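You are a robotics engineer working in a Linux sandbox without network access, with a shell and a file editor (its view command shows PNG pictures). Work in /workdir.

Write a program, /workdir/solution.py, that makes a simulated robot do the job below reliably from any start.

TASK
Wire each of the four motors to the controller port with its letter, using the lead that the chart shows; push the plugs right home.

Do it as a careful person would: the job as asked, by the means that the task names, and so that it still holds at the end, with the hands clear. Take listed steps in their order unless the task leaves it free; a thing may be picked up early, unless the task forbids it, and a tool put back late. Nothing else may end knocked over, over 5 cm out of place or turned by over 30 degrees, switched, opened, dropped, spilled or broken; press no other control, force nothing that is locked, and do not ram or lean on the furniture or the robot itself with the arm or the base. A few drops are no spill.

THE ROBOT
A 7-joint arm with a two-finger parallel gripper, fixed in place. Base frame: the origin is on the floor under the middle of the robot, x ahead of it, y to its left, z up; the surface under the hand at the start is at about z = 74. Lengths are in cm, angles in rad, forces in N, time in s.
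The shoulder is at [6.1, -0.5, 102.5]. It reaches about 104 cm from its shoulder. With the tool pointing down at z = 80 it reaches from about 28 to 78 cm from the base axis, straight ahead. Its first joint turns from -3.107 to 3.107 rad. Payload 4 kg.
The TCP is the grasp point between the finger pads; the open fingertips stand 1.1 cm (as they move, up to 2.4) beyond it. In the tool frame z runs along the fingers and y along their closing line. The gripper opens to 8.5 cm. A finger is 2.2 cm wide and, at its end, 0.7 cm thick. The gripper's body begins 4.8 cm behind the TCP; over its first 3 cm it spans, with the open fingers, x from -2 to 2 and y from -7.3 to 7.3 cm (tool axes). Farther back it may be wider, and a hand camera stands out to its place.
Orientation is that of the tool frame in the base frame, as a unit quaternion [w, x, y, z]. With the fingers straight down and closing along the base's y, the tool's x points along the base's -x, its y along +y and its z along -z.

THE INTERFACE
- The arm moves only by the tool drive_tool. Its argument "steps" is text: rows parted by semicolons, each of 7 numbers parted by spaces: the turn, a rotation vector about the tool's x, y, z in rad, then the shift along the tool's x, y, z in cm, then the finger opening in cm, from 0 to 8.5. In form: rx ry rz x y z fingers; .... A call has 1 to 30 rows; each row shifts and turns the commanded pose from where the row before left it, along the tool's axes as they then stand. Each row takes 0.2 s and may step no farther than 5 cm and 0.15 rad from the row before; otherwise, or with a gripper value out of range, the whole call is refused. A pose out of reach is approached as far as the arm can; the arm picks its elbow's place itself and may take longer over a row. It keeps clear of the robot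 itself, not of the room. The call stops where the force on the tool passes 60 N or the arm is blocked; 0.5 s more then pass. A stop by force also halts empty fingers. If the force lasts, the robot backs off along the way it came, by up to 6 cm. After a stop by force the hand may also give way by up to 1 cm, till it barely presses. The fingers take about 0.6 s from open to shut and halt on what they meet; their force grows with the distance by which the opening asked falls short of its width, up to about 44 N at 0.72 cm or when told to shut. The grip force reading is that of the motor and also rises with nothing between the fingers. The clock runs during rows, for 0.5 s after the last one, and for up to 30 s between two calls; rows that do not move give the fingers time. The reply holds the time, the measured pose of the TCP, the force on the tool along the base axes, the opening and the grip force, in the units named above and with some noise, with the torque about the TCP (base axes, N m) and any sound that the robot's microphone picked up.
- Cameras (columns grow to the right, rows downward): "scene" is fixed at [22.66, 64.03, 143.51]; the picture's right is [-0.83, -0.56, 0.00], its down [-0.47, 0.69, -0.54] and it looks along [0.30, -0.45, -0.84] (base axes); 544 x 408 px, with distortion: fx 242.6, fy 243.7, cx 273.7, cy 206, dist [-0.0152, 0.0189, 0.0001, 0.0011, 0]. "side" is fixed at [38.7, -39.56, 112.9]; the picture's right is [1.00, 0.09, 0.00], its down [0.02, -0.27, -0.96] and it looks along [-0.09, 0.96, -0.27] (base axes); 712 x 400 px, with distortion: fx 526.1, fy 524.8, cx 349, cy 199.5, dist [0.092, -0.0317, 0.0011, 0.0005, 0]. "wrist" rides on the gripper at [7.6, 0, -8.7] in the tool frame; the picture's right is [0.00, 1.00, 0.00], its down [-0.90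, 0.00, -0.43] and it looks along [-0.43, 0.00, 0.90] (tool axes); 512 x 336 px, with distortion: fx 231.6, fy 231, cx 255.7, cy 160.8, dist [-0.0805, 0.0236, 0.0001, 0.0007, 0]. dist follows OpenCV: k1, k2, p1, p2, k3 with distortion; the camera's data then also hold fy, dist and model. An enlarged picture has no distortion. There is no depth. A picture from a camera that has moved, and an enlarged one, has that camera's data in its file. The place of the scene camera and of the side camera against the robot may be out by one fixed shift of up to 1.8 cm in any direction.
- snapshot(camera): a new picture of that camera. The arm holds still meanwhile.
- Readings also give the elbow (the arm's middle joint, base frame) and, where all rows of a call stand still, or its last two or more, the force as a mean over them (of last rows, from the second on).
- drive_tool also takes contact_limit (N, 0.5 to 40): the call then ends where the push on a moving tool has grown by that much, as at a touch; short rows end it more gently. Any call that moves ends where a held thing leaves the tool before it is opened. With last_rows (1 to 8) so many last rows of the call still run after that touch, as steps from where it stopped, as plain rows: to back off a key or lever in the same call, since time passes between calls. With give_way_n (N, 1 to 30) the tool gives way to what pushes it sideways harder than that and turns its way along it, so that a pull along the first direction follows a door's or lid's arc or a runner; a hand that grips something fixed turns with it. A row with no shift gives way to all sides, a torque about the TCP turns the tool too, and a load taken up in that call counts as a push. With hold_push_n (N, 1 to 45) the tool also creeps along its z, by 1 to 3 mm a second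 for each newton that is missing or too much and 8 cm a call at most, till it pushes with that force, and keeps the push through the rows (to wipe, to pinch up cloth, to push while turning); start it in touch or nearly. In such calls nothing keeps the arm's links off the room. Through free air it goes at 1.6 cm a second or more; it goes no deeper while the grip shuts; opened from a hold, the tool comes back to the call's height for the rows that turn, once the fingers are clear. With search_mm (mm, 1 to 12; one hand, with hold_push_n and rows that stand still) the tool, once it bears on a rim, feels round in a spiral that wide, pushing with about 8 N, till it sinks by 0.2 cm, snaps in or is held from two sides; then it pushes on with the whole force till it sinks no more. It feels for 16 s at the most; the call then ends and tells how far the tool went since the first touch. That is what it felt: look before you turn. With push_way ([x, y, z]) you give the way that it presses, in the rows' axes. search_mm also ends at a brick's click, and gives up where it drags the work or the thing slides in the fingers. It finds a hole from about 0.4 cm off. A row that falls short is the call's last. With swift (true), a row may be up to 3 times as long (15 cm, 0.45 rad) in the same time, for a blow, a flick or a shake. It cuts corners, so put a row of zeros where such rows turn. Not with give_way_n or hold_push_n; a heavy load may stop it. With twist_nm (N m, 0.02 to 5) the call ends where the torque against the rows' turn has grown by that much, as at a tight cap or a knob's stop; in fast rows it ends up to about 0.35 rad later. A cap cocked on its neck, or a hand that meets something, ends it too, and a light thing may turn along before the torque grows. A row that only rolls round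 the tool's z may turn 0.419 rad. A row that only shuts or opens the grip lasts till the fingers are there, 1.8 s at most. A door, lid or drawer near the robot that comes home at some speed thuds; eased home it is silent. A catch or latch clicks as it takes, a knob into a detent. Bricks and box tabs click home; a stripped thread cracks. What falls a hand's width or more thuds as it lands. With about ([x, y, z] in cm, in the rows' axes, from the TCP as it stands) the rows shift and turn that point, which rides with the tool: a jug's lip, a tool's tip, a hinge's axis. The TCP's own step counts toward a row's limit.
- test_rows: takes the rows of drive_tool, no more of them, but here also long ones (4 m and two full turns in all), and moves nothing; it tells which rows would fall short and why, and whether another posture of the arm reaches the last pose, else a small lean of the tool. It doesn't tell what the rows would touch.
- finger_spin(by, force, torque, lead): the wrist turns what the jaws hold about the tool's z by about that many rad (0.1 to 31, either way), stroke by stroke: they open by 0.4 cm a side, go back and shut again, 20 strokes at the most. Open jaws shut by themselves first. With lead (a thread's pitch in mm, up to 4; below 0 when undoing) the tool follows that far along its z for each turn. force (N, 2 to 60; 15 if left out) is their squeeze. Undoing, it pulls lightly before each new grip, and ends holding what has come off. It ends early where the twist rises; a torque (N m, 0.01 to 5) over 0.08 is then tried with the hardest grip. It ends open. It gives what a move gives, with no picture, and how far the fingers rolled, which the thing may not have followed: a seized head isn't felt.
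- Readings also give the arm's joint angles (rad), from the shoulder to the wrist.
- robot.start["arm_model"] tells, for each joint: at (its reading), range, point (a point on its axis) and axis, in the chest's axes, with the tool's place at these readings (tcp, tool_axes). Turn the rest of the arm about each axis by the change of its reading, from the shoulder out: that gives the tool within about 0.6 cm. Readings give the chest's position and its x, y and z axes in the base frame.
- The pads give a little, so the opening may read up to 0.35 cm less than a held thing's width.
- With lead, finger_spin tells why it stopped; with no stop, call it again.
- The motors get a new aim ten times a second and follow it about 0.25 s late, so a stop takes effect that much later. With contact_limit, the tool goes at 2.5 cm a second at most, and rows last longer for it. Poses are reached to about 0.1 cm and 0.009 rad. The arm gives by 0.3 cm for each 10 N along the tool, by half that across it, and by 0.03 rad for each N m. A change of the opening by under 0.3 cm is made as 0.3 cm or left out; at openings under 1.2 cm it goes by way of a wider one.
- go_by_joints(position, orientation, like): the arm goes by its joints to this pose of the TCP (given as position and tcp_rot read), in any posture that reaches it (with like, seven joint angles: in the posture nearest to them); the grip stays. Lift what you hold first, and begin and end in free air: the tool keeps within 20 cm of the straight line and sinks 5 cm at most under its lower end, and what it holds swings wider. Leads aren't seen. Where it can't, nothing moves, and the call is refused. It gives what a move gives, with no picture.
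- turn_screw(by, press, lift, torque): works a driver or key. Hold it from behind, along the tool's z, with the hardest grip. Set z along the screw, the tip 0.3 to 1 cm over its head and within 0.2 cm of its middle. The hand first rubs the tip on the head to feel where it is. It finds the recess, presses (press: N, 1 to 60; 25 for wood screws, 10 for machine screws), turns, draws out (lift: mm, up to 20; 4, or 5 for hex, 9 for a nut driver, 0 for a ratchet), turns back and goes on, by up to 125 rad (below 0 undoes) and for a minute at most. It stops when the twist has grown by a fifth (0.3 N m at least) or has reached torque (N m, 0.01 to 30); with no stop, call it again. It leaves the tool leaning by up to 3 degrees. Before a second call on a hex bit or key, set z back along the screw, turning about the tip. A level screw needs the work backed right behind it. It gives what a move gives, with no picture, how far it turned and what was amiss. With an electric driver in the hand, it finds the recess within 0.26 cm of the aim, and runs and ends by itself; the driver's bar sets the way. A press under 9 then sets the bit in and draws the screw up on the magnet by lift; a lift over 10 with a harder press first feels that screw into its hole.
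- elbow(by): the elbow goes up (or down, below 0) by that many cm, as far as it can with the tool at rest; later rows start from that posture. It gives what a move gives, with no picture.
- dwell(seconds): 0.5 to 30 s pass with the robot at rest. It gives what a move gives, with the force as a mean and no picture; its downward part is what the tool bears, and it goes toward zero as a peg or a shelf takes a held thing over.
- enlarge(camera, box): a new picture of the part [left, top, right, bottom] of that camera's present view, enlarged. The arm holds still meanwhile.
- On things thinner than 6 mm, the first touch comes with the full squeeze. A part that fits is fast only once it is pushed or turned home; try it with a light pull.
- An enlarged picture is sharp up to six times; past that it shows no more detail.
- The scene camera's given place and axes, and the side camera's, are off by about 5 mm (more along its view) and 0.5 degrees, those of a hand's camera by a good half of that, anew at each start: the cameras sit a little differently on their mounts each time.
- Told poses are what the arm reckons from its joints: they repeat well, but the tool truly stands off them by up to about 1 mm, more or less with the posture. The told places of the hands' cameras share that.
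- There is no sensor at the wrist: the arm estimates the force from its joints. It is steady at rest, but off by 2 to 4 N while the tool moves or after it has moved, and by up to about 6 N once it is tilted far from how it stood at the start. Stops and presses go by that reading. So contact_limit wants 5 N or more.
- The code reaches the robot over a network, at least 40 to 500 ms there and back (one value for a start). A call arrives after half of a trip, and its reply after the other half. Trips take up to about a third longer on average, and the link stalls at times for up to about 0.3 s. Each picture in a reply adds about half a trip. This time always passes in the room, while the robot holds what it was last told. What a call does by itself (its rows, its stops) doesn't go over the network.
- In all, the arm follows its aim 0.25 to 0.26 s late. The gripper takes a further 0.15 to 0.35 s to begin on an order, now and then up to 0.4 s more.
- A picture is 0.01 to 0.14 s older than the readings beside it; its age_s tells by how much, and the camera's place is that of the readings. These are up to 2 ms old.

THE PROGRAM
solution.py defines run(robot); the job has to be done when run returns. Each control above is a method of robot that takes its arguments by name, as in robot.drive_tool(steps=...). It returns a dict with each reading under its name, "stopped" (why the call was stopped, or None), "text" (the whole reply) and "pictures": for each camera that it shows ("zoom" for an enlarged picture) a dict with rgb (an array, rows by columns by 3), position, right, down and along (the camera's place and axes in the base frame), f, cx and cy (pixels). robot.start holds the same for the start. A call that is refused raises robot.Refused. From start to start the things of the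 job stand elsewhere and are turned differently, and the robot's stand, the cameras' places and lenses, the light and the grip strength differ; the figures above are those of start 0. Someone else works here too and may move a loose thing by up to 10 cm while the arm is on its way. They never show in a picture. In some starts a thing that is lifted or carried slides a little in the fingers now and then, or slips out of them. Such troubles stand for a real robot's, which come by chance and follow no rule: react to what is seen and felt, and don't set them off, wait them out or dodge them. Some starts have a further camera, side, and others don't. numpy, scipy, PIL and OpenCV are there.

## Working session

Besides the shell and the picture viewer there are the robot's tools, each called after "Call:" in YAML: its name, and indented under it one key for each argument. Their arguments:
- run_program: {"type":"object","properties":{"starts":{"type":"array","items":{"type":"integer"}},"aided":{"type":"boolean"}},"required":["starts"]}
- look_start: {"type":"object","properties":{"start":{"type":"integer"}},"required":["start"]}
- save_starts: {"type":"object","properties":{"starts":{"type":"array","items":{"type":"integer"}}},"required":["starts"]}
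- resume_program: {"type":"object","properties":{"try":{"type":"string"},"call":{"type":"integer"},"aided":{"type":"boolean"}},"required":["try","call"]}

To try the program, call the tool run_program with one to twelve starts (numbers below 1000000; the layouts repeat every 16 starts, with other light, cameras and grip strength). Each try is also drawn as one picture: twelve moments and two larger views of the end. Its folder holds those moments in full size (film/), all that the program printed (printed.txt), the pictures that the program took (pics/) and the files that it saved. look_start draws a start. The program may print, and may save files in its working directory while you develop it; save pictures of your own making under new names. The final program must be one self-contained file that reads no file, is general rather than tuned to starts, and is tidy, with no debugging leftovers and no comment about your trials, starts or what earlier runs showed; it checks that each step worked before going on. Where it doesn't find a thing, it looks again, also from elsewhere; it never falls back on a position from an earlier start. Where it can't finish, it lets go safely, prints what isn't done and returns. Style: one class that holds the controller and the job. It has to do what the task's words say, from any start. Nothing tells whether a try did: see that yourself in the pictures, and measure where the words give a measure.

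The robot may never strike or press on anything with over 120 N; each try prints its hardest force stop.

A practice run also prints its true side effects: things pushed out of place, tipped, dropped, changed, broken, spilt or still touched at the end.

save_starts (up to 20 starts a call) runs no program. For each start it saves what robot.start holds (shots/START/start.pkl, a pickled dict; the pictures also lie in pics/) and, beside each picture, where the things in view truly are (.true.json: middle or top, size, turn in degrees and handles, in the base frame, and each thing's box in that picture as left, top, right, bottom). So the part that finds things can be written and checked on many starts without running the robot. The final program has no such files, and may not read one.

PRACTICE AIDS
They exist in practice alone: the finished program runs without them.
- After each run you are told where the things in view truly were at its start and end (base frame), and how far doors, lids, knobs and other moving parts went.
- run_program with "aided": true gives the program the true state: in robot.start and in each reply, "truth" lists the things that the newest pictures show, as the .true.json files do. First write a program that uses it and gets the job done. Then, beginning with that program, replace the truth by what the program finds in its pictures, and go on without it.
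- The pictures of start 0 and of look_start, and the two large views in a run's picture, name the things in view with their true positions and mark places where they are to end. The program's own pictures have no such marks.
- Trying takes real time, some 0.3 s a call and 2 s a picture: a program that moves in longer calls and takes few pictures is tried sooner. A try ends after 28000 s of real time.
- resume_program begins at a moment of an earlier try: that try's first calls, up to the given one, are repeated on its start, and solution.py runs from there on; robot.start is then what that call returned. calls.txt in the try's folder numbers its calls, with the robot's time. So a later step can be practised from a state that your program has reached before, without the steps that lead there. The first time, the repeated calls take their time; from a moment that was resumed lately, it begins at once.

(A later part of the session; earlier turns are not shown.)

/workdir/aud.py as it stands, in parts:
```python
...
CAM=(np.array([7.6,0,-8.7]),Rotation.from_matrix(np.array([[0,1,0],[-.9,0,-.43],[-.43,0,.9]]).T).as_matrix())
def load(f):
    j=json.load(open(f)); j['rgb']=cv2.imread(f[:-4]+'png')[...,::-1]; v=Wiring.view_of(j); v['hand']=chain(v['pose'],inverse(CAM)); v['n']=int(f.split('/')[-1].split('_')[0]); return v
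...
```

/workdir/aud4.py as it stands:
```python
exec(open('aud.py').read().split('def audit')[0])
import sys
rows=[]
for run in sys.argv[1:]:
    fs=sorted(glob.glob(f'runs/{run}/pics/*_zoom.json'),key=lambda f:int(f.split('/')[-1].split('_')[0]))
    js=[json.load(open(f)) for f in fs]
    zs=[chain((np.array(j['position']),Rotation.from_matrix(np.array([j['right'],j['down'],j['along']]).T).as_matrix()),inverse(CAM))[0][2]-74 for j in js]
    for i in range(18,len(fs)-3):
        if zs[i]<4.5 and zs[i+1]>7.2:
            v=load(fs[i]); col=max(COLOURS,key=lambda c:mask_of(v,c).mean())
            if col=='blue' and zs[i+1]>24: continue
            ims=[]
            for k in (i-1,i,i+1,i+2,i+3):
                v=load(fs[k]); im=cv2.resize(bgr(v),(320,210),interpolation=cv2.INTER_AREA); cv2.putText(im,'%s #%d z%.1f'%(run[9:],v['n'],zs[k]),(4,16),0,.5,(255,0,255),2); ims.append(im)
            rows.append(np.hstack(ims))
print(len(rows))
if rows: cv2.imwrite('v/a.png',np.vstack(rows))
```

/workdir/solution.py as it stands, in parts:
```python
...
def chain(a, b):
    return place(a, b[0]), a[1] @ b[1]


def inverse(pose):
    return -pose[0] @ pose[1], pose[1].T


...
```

```bash
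cd /workdir && md5sum solution.py runs/036_start36809/solution.py && cat runs/03[56]_start*/printed.txt | wc -c && python3 aud.py $(cd runs; ls -d 03[56]_*) | cut -c1-200 && python3 - <<'E'
import glob,cv2,numpy as np
cells=[]
for d in sorted(glob.glob('runs/03[56]_*')):
    fs=sorted(glob.glob(d+'/pics/*_zoom.png'),key=lambda f:int(f.split('/')[-1].split('_')[0]))
    im=np.hstack([cv2.rotate(cv2.resize(cv2.imread(f),(256,168),interpolation=cv2.INTER_AREA),cv2.ROTATE_180) for f in fs[-3:]])
    cv2.putText(im,d.split('start')[1],(4,162),0,.55,(255,0,255),2); cells.append(im)
cells+=[cells[0]*0]*(len(cells)%2)
cv2.imwrite('v/b.png',np.vstack([np.hstack(cells[i:i+2]) for i in range(0,len(cells),2)]))
d='runs/036_start36809'; fs=sorted(glob.glob(d+'/pics/*_zoom.png'),key=lambda f:int(f.split('/')[-1].split('_')[0]))
cv2.imwrite('v/c.png',np.hstack([cv2.resize(cv2.imread(d+'/film.png')[600:,655:1265],(512,336))]+[cv2.resize(cv2.imread(f),(512,336)) for f in fs[-3:-1]]))
E
python3 aud4.py $(cd runs; ls -d 03[56]_*)
```

```text
88409c3f82b6cf02c42a1556d712b6b9  solution.py
88409c3f82b6cf02c42a1556d712b6b9  runs/036_start36809/solution.py
0
start551703  Y+ Y+ G+ G+ R+SmSm R+ B+ B+III []
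start12442  G+ G+ R+ Y+ Y+SmSmSm R+ B+ B+III []
start144008  B B R+ R+ G+ G+ Y+ Y+ B+ B+III []
start19751  Y+ Y+ G+ G+ R+SmSmSm R+ Bsp B+III [(335, 'blue', 0.77, 0.65, [-0.24, -0.0, 0.21], -4.4)]
start208003  B B R+ R+ G+ G+ Y+ Y+ B+ B++m []
start320000  B B R+ Rm R+ G+ G+Sm Y+ Y+ B++ B+m []
start36809  B B R+ R+ G+ G+ Y+ Ym Y+ B+ B+III []
start480017  R+ R++ G+ G+ Y+ Y+ Bsp B+III [(277, 'blue', 0.73, 0.62, [-0.12, -0.01, 0.12], -2.7)]
start512012  B B R+ R+ G+ G+ Y+Sm Y+ Bsp B+Im [(342, 'blue', 0.74, 0.63, [-0.06, 0.01, 0.13], -5.5)]
start640005  B R+ R+ G+Sm Y+ Y+ G+ B+ B+III []
start75202  B Bm R+ R+ B G+ G+ Y+ Y+ B+ B+III []
start800013  R+ R+ G+ G+ Y++ Y+ B+ B+III []
start999999  B B R+ R+ G+ G+ Y+ Y+ B+ B+III []
3
```

View /workdir/v/b.png

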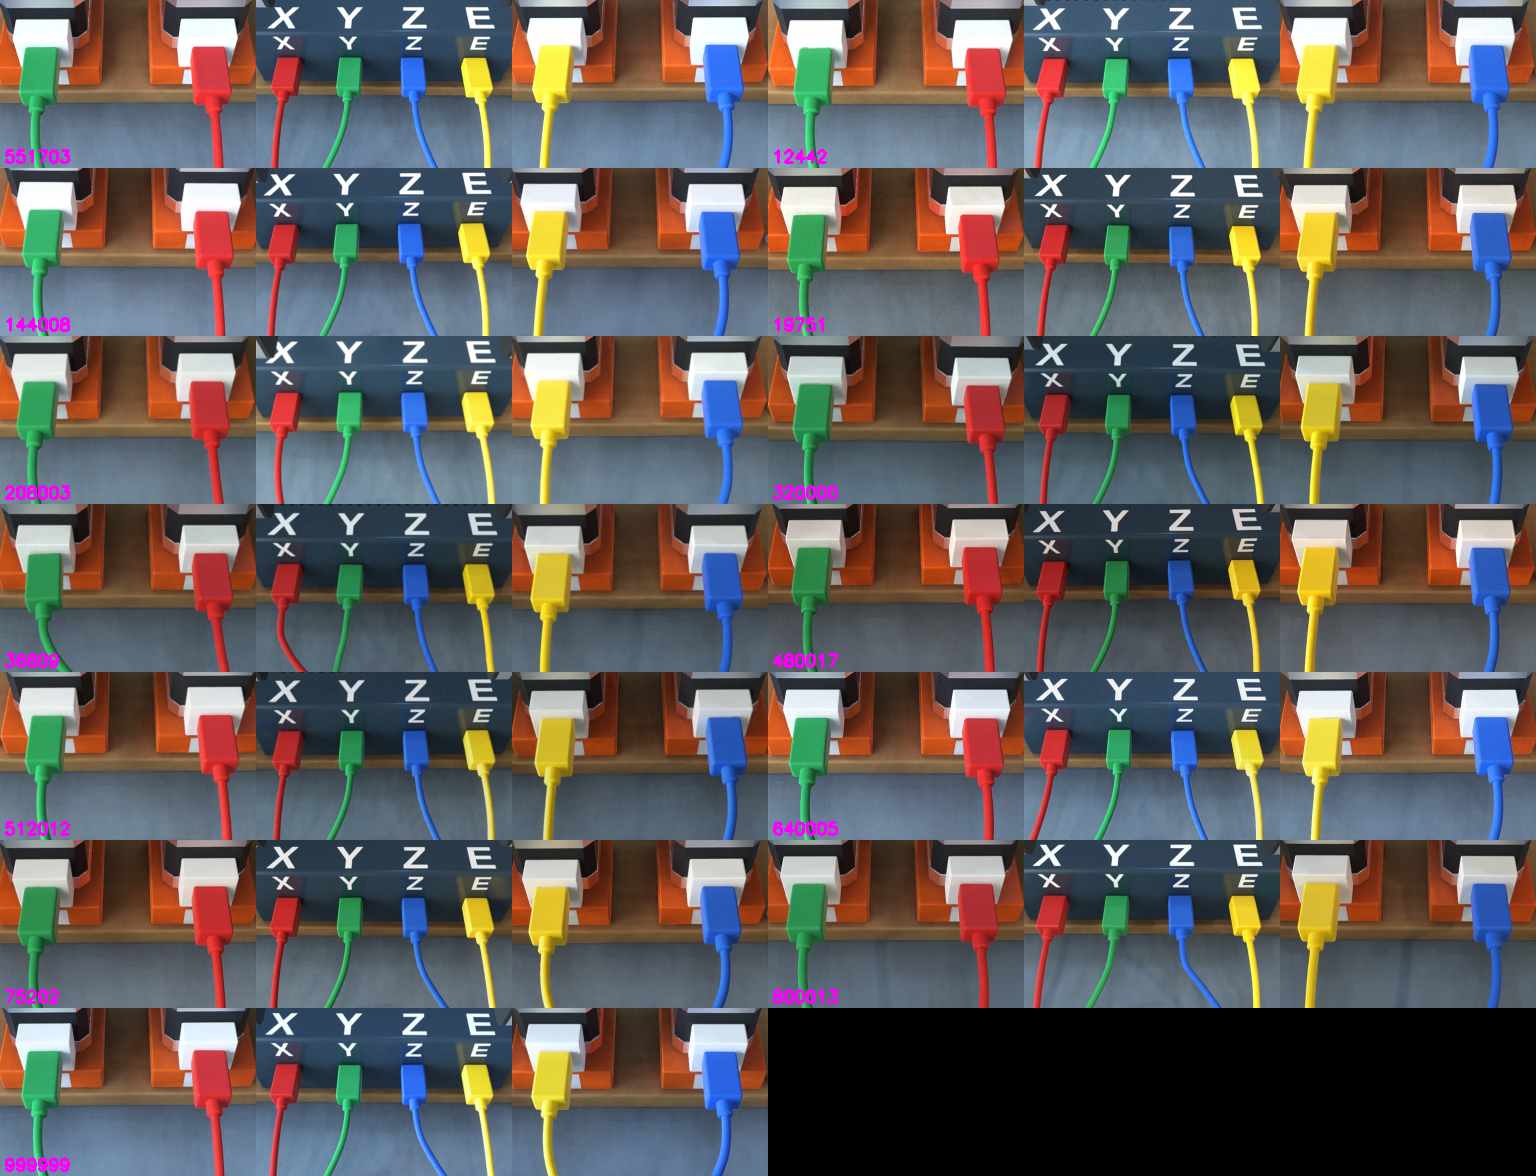

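View /workdir/v/c.png

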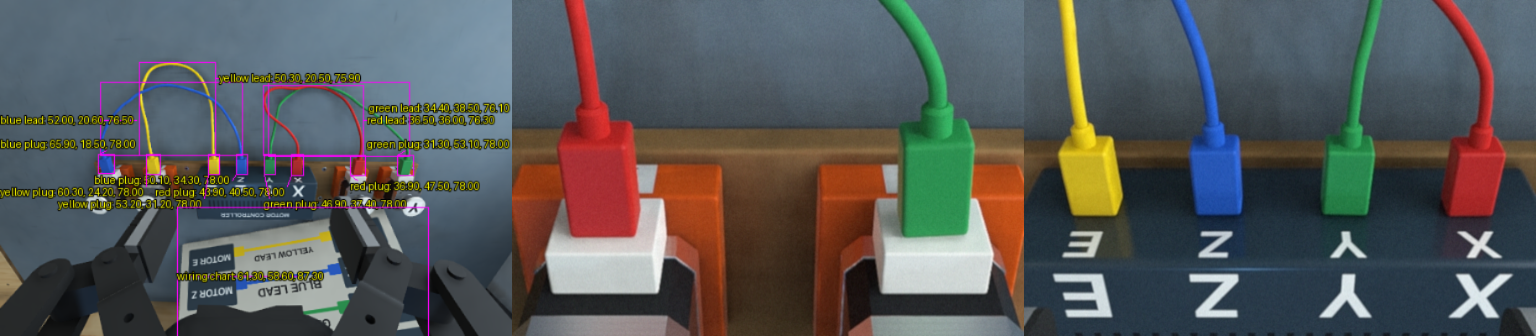

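View /workdir/v/a.png

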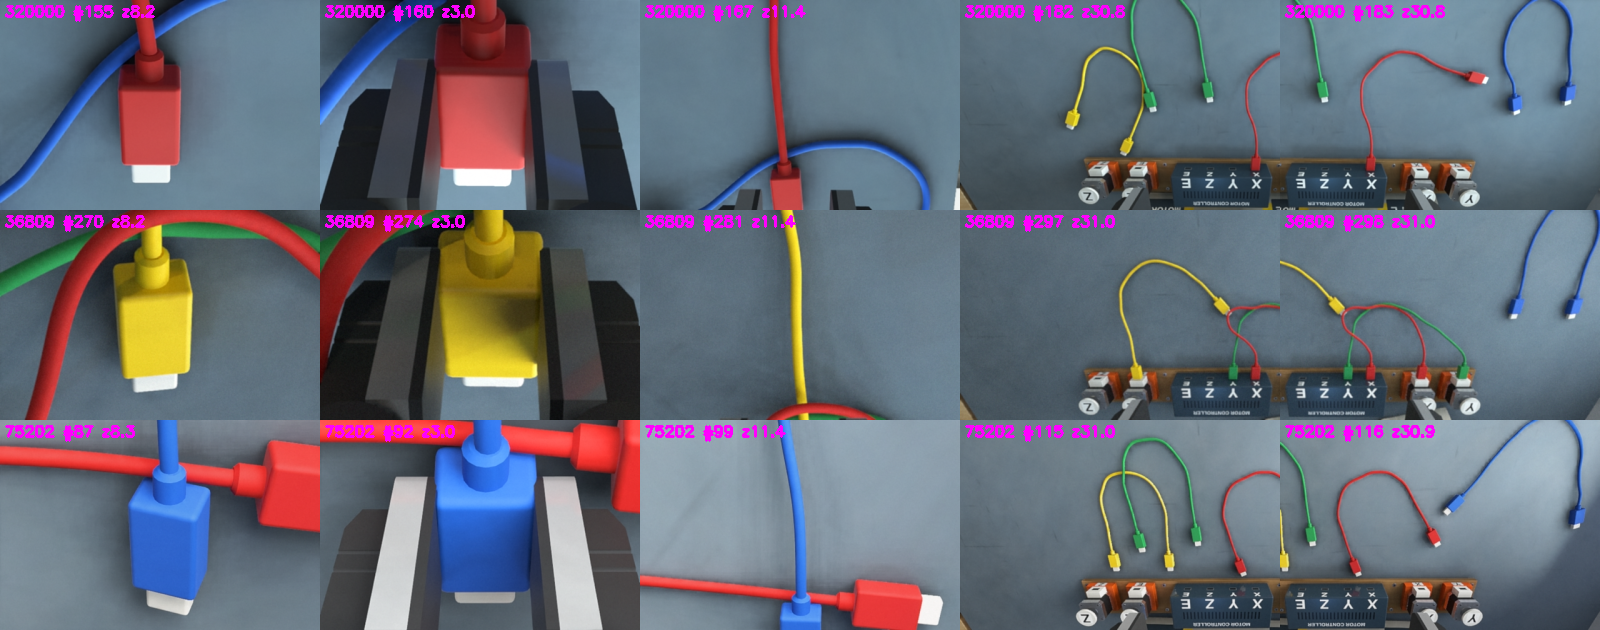

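```bash
cd /workdir && cat > /tmp/t.py <<'E'
exec(open('aud.py').read().split('def audit')[0])
for d in sorted(glob.glob('runs/03[56]_*')):
    fs=sorted(glob.glob(d+'/pics/*_zoom.json'),key=lambda f:int(f.split('/')[-1].split('_')[0]))
    js=[json.load(open(f)) for f in fs]
    zs=[chain((np.array(j['position']),Rotation.from_matrix(np.array([j['right'],j['down'],j['along']]).T).as_matrix()),inverse(CAM))[0][2]-74 for j in js]
    calls=[l.split() for l in open(d+'/calls.txt')]; ens=[i for i,c in enumerate(calls) if c[-1]=='enlarge']
    print(d[9:],[ens[i+1]-ens[i]-1 for i in range(18,len(fs)-1) if zs[i]<4.5 and zs[i+1]>24],end='; ')
E
python3 /tmp/t.py; echo; grep -n -i "start[0-9]\|trial\|debug\|todo\|pickle\|imwrite" solution.py; tail -32 solution.py
```

```text
start551703 []; start12442 []; start144008 [11, 11]; start19751 []; start208003 [11, 11]; start320000 [11, 11]; start36809 [11, 11]; start480017 []; start512012 [11, 11]; start640005 [11]; start75202 [11, 11]; start800013 []; start999999 [11, 11]; 
        return not faults

    # ------------------------------------------------------------------------ the job

    def wire_all(self):
        for _ in range(ROUNDS):
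            if len(self.home) == len(SOCKETS) or "pop" in self.heard:
                if self.inspect() and len(self.home) == len(SOCKETS):
                    return
                continue
            _, colour, plug, index, ways = min(self.moves(self.survey()), key=lambda move: move[0])
            self.setbacks[colour] = 0 if self.convey(colour, plug, index, ways) else self.setbacks[colour] + 1
        raise RuntimeError("no tries are left")

    def work(self):
        try:
            self.find_rail()
            self.measure_rail()
            self.read_chart()
            self.wire_all()
        except (RuntimeError, self.robot.Refused) as problem:
            unfinished = list(filter(self.empty, COLOURS)) if self.pairs else COLOURS
            print(f"Not finished: {problem}. Leads that are not wired: {', '.join(unfinished) or 'none'}.")
            if self.opening == 0:
                self.move(raised(self.hand, FINGER_END + 0.8), step=0.5, contact_limit=8)
            self.let_go()
        if self.rail:
            self.travel(self.over_rail(-10, 0, 28))


def run(robot):
    Wiring(robot).work()
```

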